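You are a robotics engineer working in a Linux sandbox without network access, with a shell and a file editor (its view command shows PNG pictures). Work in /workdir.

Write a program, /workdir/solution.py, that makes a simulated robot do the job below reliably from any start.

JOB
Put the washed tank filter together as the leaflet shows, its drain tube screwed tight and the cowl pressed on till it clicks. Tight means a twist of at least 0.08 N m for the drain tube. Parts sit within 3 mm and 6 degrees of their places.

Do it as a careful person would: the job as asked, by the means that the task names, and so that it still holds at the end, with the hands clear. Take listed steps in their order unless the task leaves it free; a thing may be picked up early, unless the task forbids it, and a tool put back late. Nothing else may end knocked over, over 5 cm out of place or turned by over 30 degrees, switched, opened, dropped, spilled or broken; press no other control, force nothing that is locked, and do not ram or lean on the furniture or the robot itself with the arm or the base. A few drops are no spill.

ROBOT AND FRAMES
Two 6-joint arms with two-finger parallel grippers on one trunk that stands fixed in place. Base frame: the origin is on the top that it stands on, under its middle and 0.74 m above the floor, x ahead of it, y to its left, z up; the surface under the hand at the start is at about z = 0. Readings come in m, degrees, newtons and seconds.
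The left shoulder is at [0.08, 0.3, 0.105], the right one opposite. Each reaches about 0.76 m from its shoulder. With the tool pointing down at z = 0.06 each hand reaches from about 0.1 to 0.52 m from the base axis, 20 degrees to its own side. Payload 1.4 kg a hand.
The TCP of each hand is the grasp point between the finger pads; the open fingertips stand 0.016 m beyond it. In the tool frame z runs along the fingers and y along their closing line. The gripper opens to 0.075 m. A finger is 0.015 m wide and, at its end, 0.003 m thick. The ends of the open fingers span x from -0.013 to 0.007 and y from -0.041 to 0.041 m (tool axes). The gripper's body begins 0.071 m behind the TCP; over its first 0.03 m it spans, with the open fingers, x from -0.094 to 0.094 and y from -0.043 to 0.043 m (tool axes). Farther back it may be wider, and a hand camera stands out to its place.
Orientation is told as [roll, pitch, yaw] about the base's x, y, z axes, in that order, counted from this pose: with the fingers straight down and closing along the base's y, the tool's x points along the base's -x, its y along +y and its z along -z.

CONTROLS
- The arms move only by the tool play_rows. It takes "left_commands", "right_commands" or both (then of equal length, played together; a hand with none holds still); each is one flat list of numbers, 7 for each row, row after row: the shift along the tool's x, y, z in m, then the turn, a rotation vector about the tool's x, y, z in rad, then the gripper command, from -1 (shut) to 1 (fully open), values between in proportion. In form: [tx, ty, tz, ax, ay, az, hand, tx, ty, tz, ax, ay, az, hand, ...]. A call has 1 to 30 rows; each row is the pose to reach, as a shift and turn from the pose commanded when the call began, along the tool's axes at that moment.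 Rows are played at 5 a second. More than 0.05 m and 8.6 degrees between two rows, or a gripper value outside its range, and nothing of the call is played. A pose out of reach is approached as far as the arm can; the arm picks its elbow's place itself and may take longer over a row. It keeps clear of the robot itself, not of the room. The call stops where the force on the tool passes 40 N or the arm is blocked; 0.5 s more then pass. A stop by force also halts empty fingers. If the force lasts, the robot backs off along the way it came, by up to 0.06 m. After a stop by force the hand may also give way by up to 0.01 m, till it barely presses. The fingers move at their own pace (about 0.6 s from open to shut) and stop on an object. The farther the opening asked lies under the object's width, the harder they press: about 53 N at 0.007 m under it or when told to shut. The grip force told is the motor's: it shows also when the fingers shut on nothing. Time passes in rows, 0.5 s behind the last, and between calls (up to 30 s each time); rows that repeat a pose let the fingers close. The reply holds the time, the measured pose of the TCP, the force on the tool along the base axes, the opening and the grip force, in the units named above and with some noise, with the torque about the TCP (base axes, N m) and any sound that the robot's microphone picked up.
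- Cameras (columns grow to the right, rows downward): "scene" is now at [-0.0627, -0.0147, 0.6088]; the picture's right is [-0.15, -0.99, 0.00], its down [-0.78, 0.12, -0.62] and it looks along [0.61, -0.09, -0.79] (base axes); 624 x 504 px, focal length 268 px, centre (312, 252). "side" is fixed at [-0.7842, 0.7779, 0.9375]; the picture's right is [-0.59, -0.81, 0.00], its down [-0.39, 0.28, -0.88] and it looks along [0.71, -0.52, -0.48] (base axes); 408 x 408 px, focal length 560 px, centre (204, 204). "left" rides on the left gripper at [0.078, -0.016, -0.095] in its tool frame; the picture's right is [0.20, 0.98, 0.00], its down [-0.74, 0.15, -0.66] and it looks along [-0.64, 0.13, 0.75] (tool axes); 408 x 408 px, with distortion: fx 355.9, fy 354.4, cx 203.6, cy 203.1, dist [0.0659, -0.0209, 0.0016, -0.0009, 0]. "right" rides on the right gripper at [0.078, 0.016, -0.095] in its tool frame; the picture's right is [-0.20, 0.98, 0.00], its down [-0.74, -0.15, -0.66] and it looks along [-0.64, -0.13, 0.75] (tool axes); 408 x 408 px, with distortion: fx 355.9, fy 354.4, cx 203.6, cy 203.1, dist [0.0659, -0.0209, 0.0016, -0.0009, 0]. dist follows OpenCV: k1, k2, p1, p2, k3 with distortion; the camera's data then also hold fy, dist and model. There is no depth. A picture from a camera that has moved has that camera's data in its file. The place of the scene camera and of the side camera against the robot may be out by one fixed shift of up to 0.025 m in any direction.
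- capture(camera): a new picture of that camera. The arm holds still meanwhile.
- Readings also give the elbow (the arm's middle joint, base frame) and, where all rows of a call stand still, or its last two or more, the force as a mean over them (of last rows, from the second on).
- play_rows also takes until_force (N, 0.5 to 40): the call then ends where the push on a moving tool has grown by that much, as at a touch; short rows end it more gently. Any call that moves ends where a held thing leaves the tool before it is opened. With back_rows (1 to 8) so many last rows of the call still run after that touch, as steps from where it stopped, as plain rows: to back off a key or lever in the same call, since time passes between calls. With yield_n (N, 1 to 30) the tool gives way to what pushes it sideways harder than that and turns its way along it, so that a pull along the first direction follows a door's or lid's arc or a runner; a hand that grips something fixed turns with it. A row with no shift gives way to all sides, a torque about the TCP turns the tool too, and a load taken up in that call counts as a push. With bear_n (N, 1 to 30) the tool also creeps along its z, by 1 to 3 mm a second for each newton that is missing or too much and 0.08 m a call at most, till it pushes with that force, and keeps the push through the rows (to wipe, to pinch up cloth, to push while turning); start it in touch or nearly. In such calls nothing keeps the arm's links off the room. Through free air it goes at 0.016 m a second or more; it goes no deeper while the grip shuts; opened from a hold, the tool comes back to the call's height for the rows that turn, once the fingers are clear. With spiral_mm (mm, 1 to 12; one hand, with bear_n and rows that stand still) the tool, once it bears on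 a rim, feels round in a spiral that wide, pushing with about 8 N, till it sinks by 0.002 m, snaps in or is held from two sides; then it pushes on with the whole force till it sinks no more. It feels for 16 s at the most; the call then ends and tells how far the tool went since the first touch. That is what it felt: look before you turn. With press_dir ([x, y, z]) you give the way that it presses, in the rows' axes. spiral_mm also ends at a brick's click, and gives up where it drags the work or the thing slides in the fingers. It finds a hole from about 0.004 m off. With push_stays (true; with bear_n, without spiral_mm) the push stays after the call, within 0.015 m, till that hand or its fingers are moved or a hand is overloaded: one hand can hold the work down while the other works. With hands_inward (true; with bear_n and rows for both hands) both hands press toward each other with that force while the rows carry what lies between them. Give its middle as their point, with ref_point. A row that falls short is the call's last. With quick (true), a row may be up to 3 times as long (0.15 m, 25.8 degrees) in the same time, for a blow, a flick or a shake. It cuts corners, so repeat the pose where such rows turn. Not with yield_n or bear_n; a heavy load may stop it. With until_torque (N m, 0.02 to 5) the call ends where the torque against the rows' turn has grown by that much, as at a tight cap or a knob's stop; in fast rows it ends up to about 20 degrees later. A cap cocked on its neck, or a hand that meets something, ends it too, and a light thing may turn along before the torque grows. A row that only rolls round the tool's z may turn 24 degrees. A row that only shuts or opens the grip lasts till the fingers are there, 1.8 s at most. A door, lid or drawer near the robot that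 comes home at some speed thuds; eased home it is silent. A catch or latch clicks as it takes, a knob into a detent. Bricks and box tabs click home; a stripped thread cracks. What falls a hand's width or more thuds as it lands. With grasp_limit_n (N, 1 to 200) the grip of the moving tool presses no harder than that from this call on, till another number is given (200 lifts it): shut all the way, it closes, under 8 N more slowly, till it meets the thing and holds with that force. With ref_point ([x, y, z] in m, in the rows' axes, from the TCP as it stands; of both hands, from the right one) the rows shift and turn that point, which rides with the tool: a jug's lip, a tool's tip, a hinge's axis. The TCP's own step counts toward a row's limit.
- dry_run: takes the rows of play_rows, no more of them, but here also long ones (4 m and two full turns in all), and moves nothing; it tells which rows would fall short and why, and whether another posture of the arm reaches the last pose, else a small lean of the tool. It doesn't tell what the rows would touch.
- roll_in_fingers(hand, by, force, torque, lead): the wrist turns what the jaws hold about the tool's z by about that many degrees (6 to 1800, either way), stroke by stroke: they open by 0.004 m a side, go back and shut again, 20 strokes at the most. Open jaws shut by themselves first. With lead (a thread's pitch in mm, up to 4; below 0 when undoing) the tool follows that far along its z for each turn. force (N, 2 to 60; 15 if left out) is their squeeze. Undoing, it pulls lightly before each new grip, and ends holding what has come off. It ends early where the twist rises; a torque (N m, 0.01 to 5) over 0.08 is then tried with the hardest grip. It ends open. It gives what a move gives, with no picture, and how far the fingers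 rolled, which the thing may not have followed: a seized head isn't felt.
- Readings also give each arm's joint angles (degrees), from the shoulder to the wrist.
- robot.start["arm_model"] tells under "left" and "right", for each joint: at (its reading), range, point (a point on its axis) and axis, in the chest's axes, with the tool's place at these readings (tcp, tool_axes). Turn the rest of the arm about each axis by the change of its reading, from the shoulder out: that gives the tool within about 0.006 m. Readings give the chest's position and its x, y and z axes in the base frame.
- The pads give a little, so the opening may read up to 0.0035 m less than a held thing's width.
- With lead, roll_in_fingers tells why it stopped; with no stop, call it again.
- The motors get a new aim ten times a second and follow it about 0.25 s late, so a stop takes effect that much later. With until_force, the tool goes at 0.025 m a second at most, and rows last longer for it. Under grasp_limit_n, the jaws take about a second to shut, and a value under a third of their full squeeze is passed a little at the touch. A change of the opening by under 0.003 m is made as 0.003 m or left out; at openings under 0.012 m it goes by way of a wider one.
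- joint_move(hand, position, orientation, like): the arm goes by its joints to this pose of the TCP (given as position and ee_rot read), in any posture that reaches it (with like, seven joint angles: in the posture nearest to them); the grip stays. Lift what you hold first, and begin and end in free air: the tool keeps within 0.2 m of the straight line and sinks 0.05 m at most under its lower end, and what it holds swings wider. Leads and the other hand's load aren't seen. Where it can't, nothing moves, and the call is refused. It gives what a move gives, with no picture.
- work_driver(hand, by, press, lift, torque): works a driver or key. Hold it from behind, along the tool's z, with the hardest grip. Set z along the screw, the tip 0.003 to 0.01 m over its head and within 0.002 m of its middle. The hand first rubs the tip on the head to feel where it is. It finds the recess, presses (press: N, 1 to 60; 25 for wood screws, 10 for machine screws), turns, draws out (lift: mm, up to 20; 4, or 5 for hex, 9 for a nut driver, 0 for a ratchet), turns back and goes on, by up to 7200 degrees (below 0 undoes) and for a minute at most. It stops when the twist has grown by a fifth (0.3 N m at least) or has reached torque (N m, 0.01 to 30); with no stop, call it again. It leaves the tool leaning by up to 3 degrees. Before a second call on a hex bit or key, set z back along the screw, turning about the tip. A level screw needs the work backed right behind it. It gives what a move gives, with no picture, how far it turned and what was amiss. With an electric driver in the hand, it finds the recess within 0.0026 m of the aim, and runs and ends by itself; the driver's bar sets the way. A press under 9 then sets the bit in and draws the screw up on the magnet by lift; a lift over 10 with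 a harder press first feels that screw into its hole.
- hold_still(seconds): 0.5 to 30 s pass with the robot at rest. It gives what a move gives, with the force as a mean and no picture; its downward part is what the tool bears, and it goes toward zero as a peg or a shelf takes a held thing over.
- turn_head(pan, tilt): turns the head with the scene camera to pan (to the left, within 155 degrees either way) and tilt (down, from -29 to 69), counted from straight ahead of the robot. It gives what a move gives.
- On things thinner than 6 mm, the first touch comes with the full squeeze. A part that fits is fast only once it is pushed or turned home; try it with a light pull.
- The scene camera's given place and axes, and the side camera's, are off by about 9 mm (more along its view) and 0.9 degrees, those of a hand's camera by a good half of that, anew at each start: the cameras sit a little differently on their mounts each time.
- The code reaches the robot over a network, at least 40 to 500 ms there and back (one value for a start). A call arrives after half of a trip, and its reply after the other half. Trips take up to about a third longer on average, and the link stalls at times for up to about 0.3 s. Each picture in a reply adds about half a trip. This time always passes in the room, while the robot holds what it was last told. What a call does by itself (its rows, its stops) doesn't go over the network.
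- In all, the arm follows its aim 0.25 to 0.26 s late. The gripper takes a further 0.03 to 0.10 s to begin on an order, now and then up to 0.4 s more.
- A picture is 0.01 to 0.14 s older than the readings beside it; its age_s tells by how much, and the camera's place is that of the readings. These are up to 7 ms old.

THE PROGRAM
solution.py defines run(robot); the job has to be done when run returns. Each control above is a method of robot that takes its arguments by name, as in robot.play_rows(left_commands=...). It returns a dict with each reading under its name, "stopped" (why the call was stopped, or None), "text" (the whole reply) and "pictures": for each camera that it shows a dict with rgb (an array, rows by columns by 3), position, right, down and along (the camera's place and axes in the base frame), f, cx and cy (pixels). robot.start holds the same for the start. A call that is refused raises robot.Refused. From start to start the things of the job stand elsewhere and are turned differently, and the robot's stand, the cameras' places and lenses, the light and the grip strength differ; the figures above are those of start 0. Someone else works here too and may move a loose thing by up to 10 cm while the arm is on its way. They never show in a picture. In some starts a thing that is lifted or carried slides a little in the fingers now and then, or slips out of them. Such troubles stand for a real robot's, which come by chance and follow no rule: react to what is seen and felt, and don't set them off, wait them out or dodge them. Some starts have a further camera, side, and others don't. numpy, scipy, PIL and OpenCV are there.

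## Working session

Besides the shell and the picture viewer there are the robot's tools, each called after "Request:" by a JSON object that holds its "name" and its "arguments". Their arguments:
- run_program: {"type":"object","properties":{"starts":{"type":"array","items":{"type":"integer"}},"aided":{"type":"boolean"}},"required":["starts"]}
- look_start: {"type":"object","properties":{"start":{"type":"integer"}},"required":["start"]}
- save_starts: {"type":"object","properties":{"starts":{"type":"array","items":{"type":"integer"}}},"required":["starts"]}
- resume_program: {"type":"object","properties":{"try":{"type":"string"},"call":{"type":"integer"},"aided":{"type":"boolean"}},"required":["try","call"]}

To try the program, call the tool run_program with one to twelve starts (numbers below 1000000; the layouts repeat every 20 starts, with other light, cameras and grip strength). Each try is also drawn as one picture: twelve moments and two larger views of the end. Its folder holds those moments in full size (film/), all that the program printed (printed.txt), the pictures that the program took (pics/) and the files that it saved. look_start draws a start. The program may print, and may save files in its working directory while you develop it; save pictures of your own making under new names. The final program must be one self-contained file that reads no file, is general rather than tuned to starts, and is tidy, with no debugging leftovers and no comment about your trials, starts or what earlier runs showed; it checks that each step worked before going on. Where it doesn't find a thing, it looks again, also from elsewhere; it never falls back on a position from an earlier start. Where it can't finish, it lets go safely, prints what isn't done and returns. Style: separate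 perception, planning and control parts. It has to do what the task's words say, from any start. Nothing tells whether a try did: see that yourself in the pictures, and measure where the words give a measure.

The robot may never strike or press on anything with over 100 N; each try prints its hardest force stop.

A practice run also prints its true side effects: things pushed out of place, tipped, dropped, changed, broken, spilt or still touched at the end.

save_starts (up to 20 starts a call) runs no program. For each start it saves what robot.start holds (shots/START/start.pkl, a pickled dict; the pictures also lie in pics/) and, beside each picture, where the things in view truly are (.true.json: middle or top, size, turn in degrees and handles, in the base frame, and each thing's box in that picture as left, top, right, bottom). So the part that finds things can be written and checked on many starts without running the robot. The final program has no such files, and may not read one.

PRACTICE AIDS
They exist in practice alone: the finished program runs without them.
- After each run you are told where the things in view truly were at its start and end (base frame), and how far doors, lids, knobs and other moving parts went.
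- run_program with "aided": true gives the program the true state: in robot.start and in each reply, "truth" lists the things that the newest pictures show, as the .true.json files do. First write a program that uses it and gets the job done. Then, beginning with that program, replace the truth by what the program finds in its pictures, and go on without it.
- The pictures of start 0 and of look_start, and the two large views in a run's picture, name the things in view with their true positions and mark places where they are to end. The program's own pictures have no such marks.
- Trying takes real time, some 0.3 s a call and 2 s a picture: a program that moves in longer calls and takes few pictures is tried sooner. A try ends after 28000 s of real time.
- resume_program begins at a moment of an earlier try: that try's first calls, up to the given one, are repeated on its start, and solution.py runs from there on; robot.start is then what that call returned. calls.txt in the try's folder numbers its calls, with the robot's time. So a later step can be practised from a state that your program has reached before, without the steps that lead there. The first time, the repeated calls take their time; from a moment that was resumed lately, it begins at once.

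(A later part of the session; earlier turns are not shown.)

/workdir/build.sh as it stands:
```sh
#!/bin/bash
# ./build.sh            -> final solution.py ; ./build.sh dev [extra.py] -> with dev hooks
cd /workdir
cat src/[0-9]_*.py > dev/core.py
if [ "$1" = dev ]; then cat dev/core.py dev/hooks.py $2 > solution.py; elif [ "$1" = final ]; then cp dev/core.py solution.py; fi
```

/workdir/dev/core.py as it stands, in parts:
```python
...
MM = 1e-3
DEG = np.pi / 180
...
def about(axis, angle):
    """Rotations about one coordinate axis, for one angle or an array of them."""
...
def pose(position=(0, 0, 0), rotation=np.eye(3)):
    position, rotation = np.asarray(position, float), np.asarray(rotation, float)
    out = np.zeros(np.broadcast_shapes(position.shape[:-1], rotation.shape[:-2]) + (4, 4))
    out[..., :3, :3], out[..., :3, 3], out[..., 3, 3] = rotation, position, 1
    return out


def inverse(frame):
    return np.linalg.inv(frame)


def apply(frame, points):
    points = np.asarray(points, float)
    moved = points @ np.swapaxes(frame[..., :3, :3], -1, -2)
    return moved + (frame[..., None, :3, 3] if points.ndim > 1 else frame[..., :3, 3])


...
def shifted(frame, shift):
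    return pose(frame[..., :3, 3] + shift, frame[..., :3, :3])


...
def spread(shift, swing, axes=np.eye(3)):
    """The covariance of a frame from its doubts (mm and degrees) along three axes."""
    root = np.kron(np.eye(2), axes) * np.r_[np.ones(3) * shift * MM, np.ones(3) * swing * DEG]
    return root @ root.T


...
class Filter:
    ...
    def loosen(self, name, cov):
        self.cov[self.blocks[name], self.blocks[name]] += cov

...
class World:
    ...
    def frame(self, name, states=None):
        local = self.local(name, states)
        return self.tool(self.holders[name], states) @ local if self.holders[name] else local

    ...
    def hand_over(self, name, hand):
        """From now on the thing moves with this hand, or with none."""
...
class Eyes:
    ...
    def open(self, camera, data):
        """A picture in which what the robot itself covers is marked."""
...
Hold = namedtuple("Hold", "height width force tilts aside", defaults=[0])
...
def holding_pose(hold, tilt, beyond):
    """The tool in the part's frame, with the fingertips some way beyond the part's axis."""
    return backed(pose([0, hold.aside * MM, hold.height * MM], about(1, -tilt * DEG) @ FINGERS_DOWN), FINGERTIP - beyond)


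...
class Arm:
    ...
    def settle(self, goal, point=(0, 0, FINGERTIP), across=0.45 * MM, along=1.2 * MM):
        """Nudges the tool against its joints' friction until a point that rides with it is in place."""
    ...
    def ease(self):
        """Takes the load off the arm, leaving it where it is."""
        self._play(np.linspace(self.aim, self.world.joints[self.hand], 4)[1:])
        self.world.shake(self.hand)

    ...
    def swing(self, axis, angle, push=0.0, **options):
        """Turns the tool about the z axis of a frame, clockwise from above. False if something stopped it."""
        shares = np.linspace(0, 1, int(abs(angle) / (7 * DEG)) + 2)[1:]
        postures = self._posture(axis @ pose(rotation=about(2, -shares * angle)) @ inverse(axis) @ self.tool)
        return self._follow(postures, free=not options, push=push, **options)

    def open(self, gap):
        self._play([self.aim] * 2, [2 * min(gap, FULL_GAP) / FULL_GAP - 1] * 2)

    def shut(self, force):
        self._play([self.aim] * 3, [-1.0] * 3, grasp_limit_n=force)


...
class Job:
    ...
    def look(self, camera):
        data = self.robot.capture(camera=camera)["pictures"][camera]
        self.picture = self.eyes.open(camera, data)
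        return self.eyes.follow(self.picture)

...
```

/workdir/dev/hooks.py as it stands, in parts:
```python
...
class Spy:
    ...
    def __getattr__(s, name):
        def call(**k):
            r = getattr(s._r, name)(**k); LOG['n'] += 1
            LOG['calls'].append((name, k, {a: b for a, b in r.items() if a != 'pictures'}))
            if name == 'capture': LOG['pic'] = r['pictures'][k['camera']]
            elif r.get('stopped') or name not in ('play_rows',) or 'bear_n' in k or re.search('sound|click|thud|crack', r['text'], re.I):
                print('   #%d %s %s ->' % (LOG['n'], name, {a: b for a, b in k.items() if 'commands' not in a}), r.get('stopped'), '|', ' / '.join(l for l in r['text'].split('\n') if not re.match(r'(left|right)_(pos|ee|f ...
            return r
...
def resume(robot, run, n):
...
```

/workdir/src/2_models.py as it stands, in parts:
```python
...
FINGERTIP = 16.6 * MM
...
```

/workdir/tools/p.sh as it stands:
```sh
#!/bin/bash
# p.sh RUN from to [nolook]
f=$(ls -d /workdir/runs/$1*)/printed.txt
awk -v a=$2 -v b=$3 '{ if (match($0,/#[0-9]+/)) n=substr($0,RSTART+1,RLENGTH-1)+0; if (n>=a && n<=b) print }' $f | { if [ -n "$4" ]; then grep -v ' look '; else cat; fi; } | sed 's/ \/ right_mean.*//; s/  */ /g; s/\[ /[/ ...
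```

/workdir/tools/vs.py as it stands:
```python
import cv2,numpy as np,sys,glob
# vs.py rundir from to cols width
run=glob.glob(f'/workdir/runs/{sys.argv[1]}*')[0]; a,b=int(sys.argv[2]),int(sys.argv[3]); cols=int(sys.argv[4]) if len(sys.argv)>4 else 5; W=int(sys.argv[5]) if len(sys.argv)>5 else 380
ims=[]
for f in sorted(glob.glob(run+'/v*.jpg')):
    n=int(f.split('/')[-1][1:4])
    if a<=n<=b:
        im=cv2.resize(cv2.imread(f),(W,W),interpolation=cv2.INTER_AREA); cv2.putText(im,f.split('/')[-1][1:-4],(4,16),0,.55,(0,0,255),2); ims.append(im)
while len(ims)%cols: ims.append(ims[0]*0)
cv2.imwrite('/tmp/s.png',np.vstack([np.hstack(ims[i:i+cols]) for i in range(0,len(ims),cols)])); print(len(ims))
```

Request:
{"name": "resume_program", "arguments": {"try": "018_start5", "call": 346, "aided": true}}

```text
start 5: the program ran to its end; ended at 492 s after 5 calls; force stops 0; side effects: none; picture: runs/019_start5/film.png
truly, at the start (base frame, m): sump seal middle [0.273, -0.03, 0.013], turned 90.0 degrees; mesh filter middle [0.375, -0.132, 0.043], turned 90.0 degrees; crumb basket middle [0.273, -0.132, 0.034], turned 90.0 degrees; drain tube middle [0.383, -0.018, 0.077], turned 90.0 degrees; tube cowl middle [0.325, -0.075, 0.021], turned 90.0 degrees; filter sump middle [0.325, 0.13, 0.014], turned -90.0 degrees; blue filter board middle [0.325, -0.08, 0.014], turned -90.0 degrees; leaflet middle [0.573, 0.089, 0.133], turned -83.0 degrees; amber water glass middle [0.348, -0.584, 0.041], turned 90.0 degrees; wash jet middle [0.326, 0.6, 0.023], turned 90.0 degrees; wash jet middle [0.264, 0.6, 0.023], turned 90.0 degrees; blue jet board middle [0.295, 0.63, 0.01], turned -90.0 degrees; wash jet middle [0.202, 0.6, 0.023], turned 90.0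 degrees; wash jet middle [0.326, 0.66, 0.023], turned 90.0 degrees; green water glass middle [0.152, -0.584, 0.044], turned 90.0 degrees; drive jet middle [0.264, 0.66, 0.023], turned 90.0 degrees
truly, at the end (base frame, m): 
start truth []
scene ['stopped', 'text', 'taken', 'truth', 'pictures'] []
left ['stopped', 'text', 'taken', 'truth', 'pictures'] []
side ['stopped', 'text', 'taken', 'truth', 'pictures'] []
[]
[]
```

Request:
{"name": "look_start", "arguments": {"start": 5}}

```text
clock: 0.0
left_position: [0.3988, 0.2965, 0.1129]
left_ee_rot: [-0.3, 0.4, 0.0]
left_ft_force: [-0.8, -1.0, -0.8]
left_wrist_torque: [-0.03, -0.02, 0.01]
left_finger_gap: 0.0749
left_grip_force: 0.1
left_joint angles: [0.4, 25.2, 0.0, 76.5, 78.7, 89.7, 0.4]
left_elbow: [0.1922, 0.299, 0.3443]
right_position: [0.397, -0.2968, 0.1219]
right_ee_rot: [0.2, 1.4, -0.1]
right_ft_force: [-0.2, -0.1, -0.5]
right_wrist_torque: [0.02, -0.03, -0.02]
right_finger_gap: 0.0749
right_grip_force: 0.0
right_joint angles: [0.4, 25.8, 0.0, 73.8, 81.8, 89.8, 0.5]
right_elbow: [0.1949, -0.2989, 0.3428]
chest position: [-0.0, -0.0002, 0.1051]
chest axes: [[1.0, 0.0, 0.0], [0.0, 1.0, 0.0], [0.0, 0.0, 1.0]]
head pan, tilt: [14.1, 46.9]
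pictures: runs/020_start5/pics/000_scene.png, runs/020_start5/pics/000_right.png, runs/020_start5/pics/000_left.png, runs/020_start5/pics/000_side.png
```

```bash
cd /workdir && ls shots/5/pics; python3 -c "
import json
for t in json.load(open('shots/5/pics/000_scene.true.json'))['things'][:8] if isinstance(json.load(open('shots/5/pics/000_scene.true.json')),dict) and 'things' in json.load(open('shots/5/pics/000_scene.true.json')) else json.load(open('shots/5/pics/000_scene.true.json'))[:8]: print(t)
"; for s in 0 1 2 3 4 6 25; do wc -c shots/$s/pics/*.true.json | tail -1; done; W=220 tools/p.sh 014 0 200 | grep -E "pressed|seal on|mesh on|basket on|CHECK" | head -60
```

```text
000_left.json
000_left.png
000_left.true.json
000_right.json
000_right.png
000_right.true.json
000_scene.json
000_scene.png
000_scene.true.json
000_side.json
000_side.png
000_side.true.json
{'name': 'sump seal', 'centre': [0.273, -0.03, 0.013], 'size': [0.058, 0.058, 0.01], 'yaw': 90.0, 'tilt': 0, 'foot_top_z': [0.008, 0.018], 'box': [351, 328, 376, 353]}
{'name': 'mesh filter', 'centre': [0.375, -0.132, 0.043], 'size': [0.058, 0.058, 0.07], 'yaw': 90.0, 'tilt': 0, 'foot_top_z': [0.008, 0.078], 'box': [395, 289, 427, 324]}
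{'name': 'crumb basket', 'centre': [0.273, -0.132, 0.034], 'size': [0.058, 0.058, 0.051], 'yaw': 90.0, 'tilt': 0, 'foot_top_z': [0.008, 0.059], 'box': [396, 329, 426, 361]}
{'name': 'drain tube', 'centre': [0.383, -0.018, 0.077], 'size': [0.03, 0.03, 0.138], 'yaw': 90.0, 'tilt': 0, 'foot_top_z': [0.008, 0.146], 'box': [360, 267, 377, 302]}
{'name': 'tube cowl', 'centre': [0.325, -0.075, 0.021], 'size': [0.034, 0.034, 0.026], 'yaw': 90.0, 'tilt': 0, 'foot_top_z': [0.008, 0.034], 'box': [376, 316, 392, 332]}
{'name': 'filter sump', 'centre': [0.325, 0.13, 0.014], 'size': [0.13, 0.13, 0.028], 'yaw': -90.0, 'tilt': 0, 'foot_top_z': [0.0, 0.028], 'box': [274, 284, 333, 337]}
{'name': 'blue filter board', 'centre': [0.325, -0.08, 0.014], 'size': [0.2, 0.2, 0.028], 'yaw': -90.0, 'tilt': 0, 'foot_top_z': [0.0, 0.028], 'box': [339, 287, 428, 378]}
{'name': 'leaflet', 'centre': [0.573, 0.089, 0.133], 'size': [0.42, 0.193, 0.265], 'yaw': -83.0, 'tilt': 0, 'foot_top_z': [0.0, 0.265], 'box': [267, 160, 425, 277]}
 seal on sump [-0.63 0.34 11.59] axis [-1.55 1.14] 
 pressed: tip [-3.12 1.19 22.62] F [2.74, -1.47, 12.45] [2.1, -0.9, 11.7] T [0.09, 0.27, -0.02] lag [0.09 2.57 1.89 -1.5 -0.07 -0.03]
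 pressed: tip [-2.92 1.75 24.22] F None [0.4, 0.1, 0.1] T [-0.01, 0.02, 0.02] lag [-0.13 0.13 0.2 -0.33 -0. -0.03]
 seal on sump [0.27 0.6 16.33] axis [-2.75 2.03] 
 seal on sump [0.13 0.63 16.55] axis [-2.5 1.93] 
 pressed: tip [-2.86 1.82 21.09] F [2.93, -1.61, 16.29] [1.7, -1.2, 16.5] T [0.02, 0.36, 0.0] lag [-0.02 3.27 2.76 -1.8 -0.06 -0.02]
 pressed: tip [-2.7 2.13 23.28] F None [-0.1, 0.9, -0.4] T [-0.03, -0.03, -0.02] lag [-0.07 0.24 0.2 -0.35 -0. -0.07]
 seal on sump [0.1 0.61 16.72] axis [-2.01 2.45] 
 seal on sump [0.05 0.59 16.68] axis [-1.8 2.53] 
 pressed: tip [-3.86 1.22 20.28] F [0.74, 0.28, 19.76] [1.0, -0.3, 20.2] T [-0.13, 0.25, 0.0] lag [0.04 4.38 3.6 -2.16 -0.21 -0.03]
 pressed: tip [-3.45 1. 22.96] F None [-2.7, 2.5, 1.3] T [-0.04, -0.01, -0.01] lag [-0.02 0.17 0.42 -0.49 0.01 0.08]
 seal on sump [-1.93 0.78 19.91] axis [-0.94 0.69] 
CHECKPOINT 74 seal pressed
 mesh on sump [50.74 -263.24 7.3] axis [0.18 -0.27] in hand [10.22 0.33 45.69] axis [-0.37 -0. -0.93]
 mesh on sump [50.37 -261.64 37.34] axis [0.46 -0.78] in hand [10.17 0.33 45.74] axis [-0.37 -0. -0.93]
 seal on sump [-0.94 -0.23 20.19] axis [-0.89 0.71] 
 mesh on sump [-0.12 -2.95 51.05] axis [-0.32 0.53] in hand [10.25 0.31 45.7] axis [-0.37 -0. -0.93]
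 seal on sump [-3.74 1.45 20.09] axis [-0.95 0.63] 
 mesh on sump [0.43 1.79 31.64] axis [0.21 -0.16] in hand [10.27 0.3 45.69] axis [-0.37 -0. -0.93]
 seal on sump [-3.75 1.56 20.17] axis [-0.87 0.56] 
 mesh on sump [0.62 0.14 31.27] axis [0.07 0.] in hand [10.29 0.31 45.69] axis [-0.37 -0. -0.93]
CHECKPOINT 95 mesh hovering
 seal on sump [-2.87 3.53 20.36] axis [-1.38 0.31] 
 mesh on sump [-0.05 -0.11 21.1] axis [-0.1 0.04] in hand [10.3 0.31 45.68] axis [-0.37 -0. -0.93]
 pressed: tip [-1.73 -0.03 50.67] F [-2.68, 1.67, 5.97] [-0.9, 0.0, 5.1] T [-0.14, -0.08, 0.01] lag [0.2 1.63 1.53 1.05 0.09 0.13]
 pressed: tip [-0.51 0.64 51.77] F None [3.7, -4.1, 3.1] T [0.07, 0.06, 0.09] lag [-0.35 0.02 0.21 -0.13 -0.12 -0.05]
 pressed: tip [-2.4 -0.06 49.76] F [-2.36, 1.28, 14.81] [-1.2, -0.2, 14.6] T [-0.02, 0.1, -0.02] lag [0.11 3.19 2.98 2.16 -0.02 0.27]
 pressed: tip [-0.68 0.24 52.] F None [4.6, -3.2, 2.6] T [0.13, 0.16, 0.01] lag [-0.2 0.21 0.23 -0.05 0.08 -0.1]
 seal on sump [-2.93 3.64 20.48] axis [-1.74 0.21] 
 mesh on sump [-0.31 0.12 20.98] axis [0.25 -0.12] in hand [10.9 0.38 45.26] axis [-0.38 -0. -0.93]
 seal on sump [-2.89 3.63 20.47] axis [-1.87 0.24] 
 mesh on sump [-1.29 0.33 20.96] axis [0.45 -0.19] 
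 seal on sump [-2.77 3.62 20.42] axis [-1.88 0.18] 
 mesh on sump [-1.48 0.39 21.12] axis [0.61 -0.1] 
CHECKPOINT 106 mesh put
 basket on sump [-52.06 -264.75 8.13] axis [-0.29 0.67] in hand [15.97 0.12 56.49] axis [-0.37 -0. -0.93]
 basket on sump [-51.85 -264.25 40.37] axis [-0.06 0.17] in hand [16.01 0.07 56.48] axis [-0.37 -0. -0.93]
 basket on sump [-28.02 -162.86 94.62] axis [-1.99 -1.68] in hand [16. 0.06 56.49] axis [-0.37 -0. -0.93]
 basket on sump [-1.73 -0.66 96.23] axis [0.83 -0.08] in hand [16.01 0.06 56.48] axis [-0.37 -0. -0.93]
 mesh on sump [-1.49 0.37 21.17] axis [0.62 -0.13] 
 basket on sump [-0.67 0.12 93.26] axis [0.69 -0.09] in hand [16.01 0.06 56.49] axis [-0.37 -0. -0.93]
 mesh on sump [-1.54 0.41 21.22] axis [0.64 -0.14] 
CHECKPOINT 131 basket hovering
 basket on sump [-0.76 0.64 81.3] axis [0.55 -0.13] in hand [16.02 0.06 56.49] axis [-0.37 -0. -0.93]
 mesh on sump [-1.67 0.46 21.31] axis [0.67 -0.15] 
 seal on sump [-2.74 3.6 20.45] axis [-1.91 0.14] 
 basket on sump [-1.63 -0.08 50.17] axis [0.48 -0.09] in hand [16.02 0.06 56.49] axis [-0.37 -0. -0.93]
 mesh on sump [-1.66 0.48 21.34] axis [0.69 -0.17] 
 pressed: tip [-9.64 5.75 78.98] F [-0.05, -0.94, 1.74] [0.1, -0.8, 1.7] T [-0.01, -0.06, 0.02] lag [0.06 0.33 0.14 0.35 -0.06 -0.05]
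 pressed: tip [-10.11 5.91 78.51] F None [-0.5, -0.3, 0.3] T [0.0, 0.03, -0.01] lag [0.11 -0.11 0.02 -0.12 0.13 0.1]
 seal on sump [-2.65 3.58 20.44] axis [-1.96 0.1] 
 basket on sump [-12.53 7.56 35.79] axis [3.59 -2.17] in hand [16.02 0.06 56.5] axis [-0.37 -0. -0.93]
 mesh on sump [-1.71 0.51 21.42] axis [0.7 -0.19] 
 seal on sump [-2.62 3.59 20.45] axis [-2. 0.08] 
 basket on sump [-12.48 7.64 35.78] axis [3.61 -2.18] 
 mesh on sump [0.05 -1.32 21.46] axis [0.61 -0.36] 
 seal on sump [-2.59 3.59 20.44] axis [-2.02 0.08] 
 basket on sump [-12.48 7.65 35.77] axis [3.63 -2.16] 
 mesh on sump [0.01 -1.33 21.45] axis [0.63 -0.34] 
CHECKPOINT 142 basket putwc: 'shots/0/pics/*.true.json': No such file or directory
wc: 'shots/1/pics/*.true.json': No such file or directory
wc: 'shots/2/pics/*.true.json': No such file or directory
wc: 'shots/3/pics/*.true.json': No such file or directory
wc: 'shots/4/pics/*.true.json': No such file or directory
wc: 'shots/6/pics/*.true.json': No such file or directory
wc: 'shots/25/pics/*.true.json': No such file or directory
```

View /workdir/runs/020_start5/pics/000_scene.png

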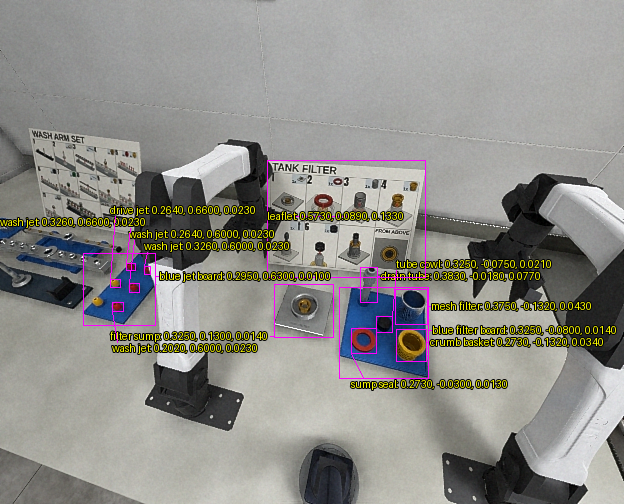

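```bash
cd /workdir && W=200 tools/p.sh 013 0 130 | grep -E "pressed|seal on|CHECK|open|shut" | head -40; python3 tools/vs.py 014 60 106 5 340
```

```text
 #7 left open(1) -> None at [250.68 -9.29 132.86] F [0.2, -0.1, 1.1] gap 27.0 0.1
 #14 left shut(1) -> None at [281.25 -18.33 27.7] F [0.2, 1.2, 0.1] gap 12.6 13.8
 seal on sump [-51.64 -160.68 7.83] axis [0.15 0.39] in hand [0.74 -22.47 20.38] axis [-0.26 0. -0.97]
 seal on sump [-51.2 -161.22 41.03] axis [0.16 0.41] in hand [0.7 -22.43 20.23] axis [-0.26 0. -0.97]
 seal on sump [0.2 -2.71 50.95] axis [-0.12 0.28] in hand [0.69 -22.45 20.37] axis [-0.26 0. -0.97]
 seal on sump [1.14 0.95 32.51] axis [-0.03 0.18] in hand [0.69 -22.45 20.42] axis [-0.26 0. -0.97]
 seal on sump [0.56 0.68 30.53] axis [0.05 -0.11] in hand [0.71 -22.45 20.44] axis [-0.26 0. -0.97]
CHECKPOINT 25 seal hovering
 seal on sump [0.29 -0.38 26.87] axis [-0.19 0.2] in hand [0.72 -22.45 20.48] axis [-0.26 0. -0.97]
 seal on sump [0.3 -0.34 26.68] axis [0.04 0.09] in hand [0.85 -22.42 20.58] axis [-0.26 0. -0.96]
 #29 left open(1) -> None at [322.38 149.13 46.78] F [0.6, -0.4, 0.9] gap 27.4 0.1
 seal on sump [0.46 -0.33 24.56] axis [-1.25 1.03] 
 seal on sump [0.74 -0.5 24.47] axis [-0.92 0.8] 
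CHECKPOINT 32 seal put
 #33 left open(1) -> None at [309.06 157.96 100.34] F [-1.0, 0.7, -1.0] gap 40.3 0.0
 seal on sump [0.89 -0.57 24.34] axis [-0.83 0.77] 
 pressed: tip [-0.44 -0.01 26.23] F [1.27, -0.99, 3.91] [0.5, -1.3, 5.0] T [0.06, 0.13, 0.01] lag [0.16 0.54 0.85 -1.04 0.07 -0.05]
 pressed: tip [-0.57 0.16 26.74] F None [0.1, -0.8, 0.7] T [0.01, -0.01, 0.04] lag [-0.03 0.07 0.02 -0.09 0. 0.07]
 pressed: tip [-0.51 0.02 25.63] F [0.11, -0.26, 7.43] [0.9, -0.4, 8.4] T [0.06, 0.15, -0.04] lag [0.1 1.44 1.37 -1.18 -0.02 -0.11]
 pressed: tip [-0.49 -0.08 26.8] F None [1.3, -0.5, 0.2] T [0.0, 0.05, 0.01] lag [0.01 0.15 0.09 -0.14 0. 0.01]
 pressed: tip [-0.69 0.05 25.01] F [-1.05, 0.45, 11.17] [-0.2, -1.2, 10.7] T [0.04, 0.11, 0.01] lag [0.04 2.37 1.9 -1.28 -0.11 -0.08]
 pressed: tip [-0.12 0.5 26.48] F None [-3.0, 1.2, 0.7] T [0.02, -0.03, 0.05] lag [-0.08 0.14 0.18 -0.22 0.1 0.02]
 pressed: tip [-1.74 0.35 22.24] F [0.4, -0.55, 14.29] [0.8, -0.6, 14.3] T [0.11, 0.25, 0.05] lag [0.04 3.45 2.32 -1.18 -0.1 -0.02]
 pressed: tip [-1.25 -0.14 23.96] F None [3.6, -2.3, 2.4] T [0.05, 0.1, -0.04] lag [0.04 0.26 0.11 -0.07 0. -0.06]
 seal on sump [0.83 -0.56 24.37] axis [-0.83 0.8] 
 seal on sump [-0.84 0.48 12.22] axis [-1.56 1.21] 
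CHECKPOINT 48 seal pressed
 #49 left open(1) -> None at [311.9 129.2 85.3] F [-0.2, -0.3, 0.3] gap 74.9 0.1
 #66 left shut(1) -> None at [359.12 -129.86 56.] F [-6.1, 9.2, -0.5] gap 57.2 16.3
 seal on sump [-0.85 0.53 12.52] axis [-1.34 1.09] 
 seal on sump [-0.77 0.5 12.36] axis [-1.41 1.14] 
 seal on sump [-0.76 0.48 12.32] axis [-1.42 1.13] 
CHECKPOINT 78 mesh hovering
 pressed: tip [-0.07 -0.27 54.9] F [0.56, -0.81, 5.05] [1.0, -0.3, 5.2] T [0.14, 0.21, 0.03] lag [-0.05 0.75 1.28 0.16 -0.06 0.07]
 pressed: tip [0.05 -0.95 55.5] F None [0.3, -0.2, -1.3] T [-0.01, -0.01, 0.03] lag [0.05 -0.07 0.2 -0.13 -0.08 0.04]
 pressed: tip [-0.96 -1.01 53.53] F [-1.95, 0.48, 11.35] [-2.2, 0.7, 11.7] T [0.09, 0.05, 0.02] lag [0.02 2.42 2.5 1.66 -0.3 0.11]
 pressed: tip [0.46 -1.09 55.17] F None [-3.6, 2.8, -2.3] T [-0.01, -0.01, -0.02] lag [-0. 0.08 0.24 -0.03 0.21 -0.01]
 #86 left open(1) -> None at [309.21 130.11 70.63] F [0.3, -1.5, 0.4] gap 74.9 0.1
CHECKPOINT 89 mesh put
 #90 left open(1) -> None at [292.94 140.16 122.81] F [0.3, 0.3, -1.4] gap 74.9 0.1
20
```

```bash
cd /workdir && sed -i "s/re.search('sound|click|thud|crack', r\['text'\], re.I)/'heard' in r/" dev/hooks.py && cat > dev/x4.py <<'EOF'

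def tipz(job, arm): return apply(inverse(job.world.frame('sump')) @ arm.tool, [0, 0, FINGERTIP]) * 1e3

def _run(robot):
    self = job = resume(robot, '017', 258); world = w = job.world
    arm = job.arms['left']
    hold = Hold(106, 30, 15, (12,))
    tool = holding_pose(hold, 12, 4 * MM)
    def axis():
        return shifted(w.frame('sump'), [0, 0, (w.frame('tube')[2, 3] - w.frame('sump')[2, 3])])
    def spun(a): return axis() @ pose(rotation=about(2, 328 * DEG + a)) @ tool
    def at():
        d = axis()[:3, :3].T @ arm.tool[:3, :3] @ spun(0)[:3, :3].T @ axis()[:3, :3]
        return np.arctan2(d[1, 0], d[0, 0])
    for grip, limit in [(12, .15)] * 5 + [(20, 0), (30, 0), (50, 0)]:
        arm.swing(axis(), at() - 60 * DEG)
        arm.settle(spun(60 * DEG), across=0.8 * MM)
        arm.shut(grip)
        w.hand_over('tube', None)
        r = arm.reply; print('   T0', r['left_wrist_torque'], r['left_ft_force'])
        for part in [120] if limit else [15] * 4:
            ok = arm.swing(axis(), part * DEG, push=2.0, **dict(until_torque=limit) if limit else {})
            r = arm.reply; print('   total', grip, ok, 'turned %.0f' % (60 - at() / DEG), 'T', r['left_wrist_torque'], 'tip', tipz(job, arm), 'lag', (arm.aim - w.joints['left']) / DEG)
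        arm.ease()
        arm.open(.044)
        w.filter.loosen('tube', spread([.5, .5, 2], [.5, .5, 0]))
        self.look('left')
EOF
./build.sh dev dev/x4.py
```

```text
(no output)
```

Request:
{"name": "resume_program", "arguments": {"try": "017_start5", "call": 258}}

```text
start 5: the program ran to its end; ended at 467 s after 71 calls; force stops 0; side effects: none; picture: runs/021_start5/film.png
truly, at the start (base frame, m): sump seal middle [0.273, -0.03, 0.013], turned 90.0 degrees; mesh filter middle [0.375, -0.132, 0.043], turned 90.0 degrees; crumb basket middle [0.273, -0.132, 0.034], turned 90.0 degrees; drain tube middle [0.383, -0.018, 0.077], turned 90.0 degrees; tube cowl middle [0.325, -0.075, 0.021], turned 90.0 degrees; filter sump middle [0.325, 0.13, 0.014], turned -90.0 degrees; blue filter board middle [0.325, -0.08, 0.014], turned -90.0 degrees; leaflet middle [0.573, 0.089, 0.133], turned -83.0 degrees; amber water glass middle [0.348, -0.584, 0.041], turned 90.0 degrees; wash jet middle [0.326, 0.6, 0.023], turned 90.0 degrees; wash jet middle [0.264, 0.6, 0.023], turned 90.0 degrees; blue jet board middle [0.295, 0.63, 0.01], turned -90.0 degrees; wash jet middle [0.202, 0.6, 0.023], turned 90.0 degrees; wash jet middle [0.326, 0.66, 0.023], turned 90.0 degrees; green water glass middle [0.152, -0.584, 0.044], turned 90.0 degrees; drive jet middle [0.264, 0.66, 0.023], turned 90.0 degrees
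truly, at the end (base frame, m): 
ng(1) -> True at [313.89 126.98 132.35] miss [ -0.06  -1.11 116.98  34.79 164.48  -4.63] F [0.2, -3.1, 6.0] gap 29.2 31.1
   total 30 True turned 52 T [0.28, 0.13, 0.77] tip [  2.79  -2.56 115.76] lag [-0.01  0.24  0.17 -0.08  0.19  1.03]
  #317 left open(1) -> None at [310.02 129.01 128.35]  F [-0.5, 0.8, 0.9] gap 43.9 0.0
  #318 look left corr [0.04 0.3  0.31]: basket q0.84 n169 s0 | board q0.83 n98 s0 | sump q0.62 n145 s3 | tube q0.61 n131 s1 | mesh q0.73 n109 s2
       basket on sump [ 1.05 -0.38 53.01] axis [ 1.02 -0.08] 
       mesh on sump [ 0.57 -0.63 23.89] axis [0.96 0.06] 
       tube on sump [-1.83  0.05 15.19] axis [ 0.65 -0.26] 
  #319 left swing(1) -> True at [302.99 127.59 123.54] miss [-10.97  -0.49 107.99 -34.9  167.35   4.72] F [2.7, -2.9, 3.3] gap 43.9 0.1
  #321 left settle(2) -> True at [312.34 126.75 132.79] miss [ 0.45  0.04 -1.1   0.34 -0.07  0.  ] F [3.0, -1.9, 1.5] gap 43.9 0.1
  #322 left shut(1) -> None at [312.63 127.17 132.8 ]  F [-0.3, 0.9, 0.4] gap 28.4 54.0
   T0 [-0.11, -0.11, 0.03] [-0.3, 0.9, 0.4]
  #323 left swing(1) -> True at [312.26 128.15 132.31] miss [ -1.7    0.06 116.76 -23.22 166.35   2.85] F [-0.6, 0.1, -0.3] gap 28.4 54.3
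   total 50 True turned 12 T [-0.12, -0.18, 0.6] tip [  1.37   1.21 115.71] lag [-0.14  0.38  0.04 -0.03  0.17  1.77]
  #324 left swing(1) -> True at [310.59 128.66 131.67] miss [ -3.37   0.57 116.12  -4.22 168.12   0.78] F [-3.4, -0.6, 2.9] gap 28.4 53.7
   total 50 True turned 25 T [0.07, -0.23, 0.7] tip [ -0.25   0.93 115.05] lag [ 0.02  0.28  0.11 -0.12  0.09  1.14]
  #325 left swing(1) -> True at [309.79 129.44 131.84] miss [ -4.17   1.36 116.29  16.06 167.62  -1.26] F [-1.2, -0.5, 4.3] gap 28.4 54.1
   total 50 True turned 39 T [-0.14, -0.21, 0.65] tip [ -1.15   0.92 115.21] lag [ 0.05  0.24  0.25 -0.11  0.12  0.7 ]
  #326 left swing(1) -> True at [311.07 130.25 131.95] miss [ -2.9    2.17 116.4   36.54 164.46  -3.49] F [-1.3, -1.2, 6.2] gap 28.4 53.6
   total 50 True turned 53 T [0.08, -0.17, 0.65] tip [ -0.1    0.93 115.32] lag [-0.04  0.2   0.28  0.1   0.07  0.44]
  #328 left open(1) -> None at [309.51 133.15 125.88]  F [0.4, -0.6, 1.4] gap 43.6 0.0
  #329 look left corr [2.43 0.85 0.38]: basket q0.77 n162 s3 | board!(0.58) q0.84 n93 s2 | sump q0.21 n148 s0 | tube q0.60 n129 s8 | mesh!(0.48) q0.69 n112 s4
       basket on sump [ 1.05 -0.39 53.01] axis [ 1.02 -0.08] 
       mesh on sump [ 0.53  0.37 24.08] axis [ 0.91 -0.59] 
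       tube on sump [-1.5   1.17 15.59] axis [0.86 0.21]
```

```bash
cd /workdir && grep -E "total|T0|tube on|#[0-9]+ play|look" runs/021_start5/printed.txt | cut -c1-330
```

```text
   T0 [0.05, 0.03, -0.02] [1.6, -1.1, 0.3]
   total 12 True turned 120 T [0.11, 0.2, 0.01] tip [ -0.11  -1.96 117.7 ] lag [-0.03  0.4   0.26  0.51 -0.36  0.2 ]
  #266 look left corr [-0.09  0.32 -0.48]: basket q0.86 n185 s1 | board q0.91 n56 s2 | tube q0.47 n132 s1 | sump q0.59 n109 s2 | mesh q0.80 n93 s3 | cowl q0.84 n15 s0
       tube on sump [ 0.21  0.44 15.78] axis [-0.04 -0.69] 
   T0 [0.06, 0.03, 0.0] [0.8, -0.7, 1.0]
   total 12 True turned 120 T [-0.09, 0.02, -0.06] tip [ -0.09  -1.91 116.99] lag [ 0.05  0.26  0.4   0.26 -0.09 -0.1 ]
  #274 look left corr [0.09 0.23 0.07]: basket q0.84 n185 s0 | board q0.91 n56 s0 | tube q0.47 n132 s0 | sump q0.63 n110 s4 | mesh q0.78 n96 s2 | cowl q0.82 n17 s0
       tube on sump [ 0.01  0.89 15.05] axis [ 0.04 -0.8 ] 
   T0 [0.0, 0.05, 0.03] [1.9, -1.0, 2.3]
   #277 play_rows {'until_torque': 0.15} -> stopped in row 11 (left hand): the torque grew by the amount asked; the commanded pose is now the measured one | 
   total 12 False turned 69 T [0.05, 0.03, -0.08] tip [  1.62  -2.35 116.9 ] lag [0. 0. 0. 0. 0. 0.]
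  #280 look left corr [-0.09  0.49  0.52]: basket q0.85 n186 s0 | board q0.80 n88 s1 | tube q0.68 n131 s3 | sump q0.65 n106 s11 | mesh q0.71 n94 s5
       tube on sump [-0.57  0.57 15.05] axis [ 0.2  -0.63] 
   T0 [-0.04, -0.01, -0.02] [0.3, 0.4, -0.6]
   #284 play_rows {'until_torque': 0.15} -> stopped in row 2 (left hand): the torque grew by the amount asked; the commanded pose is now the measured one | 
   total 12 False turned 2 T [0.08, -0.01, -0.2] tip [ -0.13  -0.23 116.33] lag [0. 0. 0. 0. 0. 0.]
  #287 look left corr [ 0.28 -0.2  -0.67]: basket q0.86 n176 s0 | tube q0.70 n130 s7 | sump q0.62 n123 s8 | mesh q0.60 n98 s1
       tube on sump [-0.45 -0.41 14.69] axis [ 0.19 -0.23] 
   T0 [0.01, 0.04, -0.05] [0.5, 0.7, -0.5]
   #292 play_rows {'until_torque': 0.15} -> stopped in row 3 (left hand): the torque grew by the amount asked; the commanded pose is now the measured one | 
   total 12 False turned 4 T [-0.07, -0.05, -0.15] tip [  1.5    0.   116.48] lag [0. 0. 0. 0. 0. 0.]
  #295 look left corr [-0.1  -0.07  0.16]: basket q0.87 n182 s0 | tube q0.72 n130 s1 | sump q0.63 n113 s6 | mesh!(0.59) q0.70 n96 s0
       tube on sump [-0.94 -0.72 14.76] axis [ 0.39 -0.08] 
   T0 [0.02, 0.02, 0.03] [-0.8, -0.4, 0.2]
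   total 20 True turned 12 T [0.15, 0.13, 0.42] tip [  1.96  -0.33 115.66] lag [-0.04  0.3   0.15  0.07  0.27  1.56]
   total 20 True turned 26 T [0.09, 0.1, 0.4] tip [  2.66  -0.52 115.72] lag [-0.11  0.21  0.29  0.03  0.1   0.71]
   total 20 True turned 40 T [0.01, 0.03, 0.32] tip [  1.94  -1.54 114.88] lag [ 0.    0.13  0.27 -0.   -0.    0.41]
   total 20 True turned 54 T [0.05, -0.02, 0.43] tip [  1.72  -2.23 114.35] lag [-0.03  0.22  0.19  0.16  0.04  0.46]
  #307 look left corr [0.06 0.55 1.13]: basket q0.84 n167 s1 | board q0.81 n96 s1 | sump q0.65 n137 s7 | tube q0.63 n130 s1 | mesh q0.72 n105 s5
       tube on sump [-1.26 -0.32 14.99] axis [ 0.55 -0.22] 
   T0 [0.06, 0.1, 0.03] [1.3, -1.8, 2.2]
   total 30 True turned 12 T [0.2, 0.17, 0.68] tip [  1.98  -0.13 116.45] lag [-0.12  0.28  0.15  0.06  0.27  2.  ]
   total 30 True turned 25 T [0.14, 0.09, 0.47] tip [  1.87  -0.54 116.32] lag [-0.05  0.31  0.14  0.08  0.09  0.77]
   total 30 True turned 39 T [0.06, 0.26, 0.56] tip [  4.97  -2.1  116.39] lag [-0.09  0.2   0.28  0.39  0.17  0.79]
   total 30 True turned 52 T [0.28, 0.13, 0.77] tip [  2.79  -2.56 115.76] lag [-0.01  0.24  0.17 -0.08  0.19  1.03]
  #318 look left corr [0.04 0.3  0.31]: basket q0.84 n169 s0 | board q0.83 n98 s0 | sump q0.62 n145 s3 | tube q0.61 n131 s1 | mesh q0.73 n109 s2
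       tube on sump [-1.83  0.05 15.19] axis [ 0.65 -0.26] 
   T0 [-0.11, -0.11, 0.03] [-0.3, 0.9, 0.4]
   total 50 True turned 12 T [-0.12, -0.18, 0.6] tip [  1.37   1.21 115.71] lag [-0.14  0.38  0.04 -0.03  0.17  1.77]
   total 50 True turned 25 T [0.07, -0.23, 0.7] tip [ -0.25   0.93 115.05] lag [ 0.02  0.28  0.11 -0.12  0.09  1.14]
   total 50 True turned 39 T [-0.14, -0.21, 0.65] tip [ -1.15   0.92 115.21] lag [ 0.05  0.24  0.25 -0.11  0.12  0.7 ]
   total 50 True turned 53 T [0.08, -0.17, 0.65] tip [ -0.1    0.93 115.32] lag [-0.04  0.2   0.28  0.1   0.07  0.44]
  #329 look left corr [2.43 0.85 0.38]: basket q0.77 n162 s3 | board!(0.58) q0.84 n93 s2 | sump q0.21 n148 s0 | tube q0.60 n129 s8 | mesh!(0.48) q0.69 n112 s4
       tube on sump [-1.5   1.17 15.59] axis [0.86 0.21] 
```

```bash
cd /workdir && python3 tools/vs.py 021 290 400 4 420
```

```text
4
```

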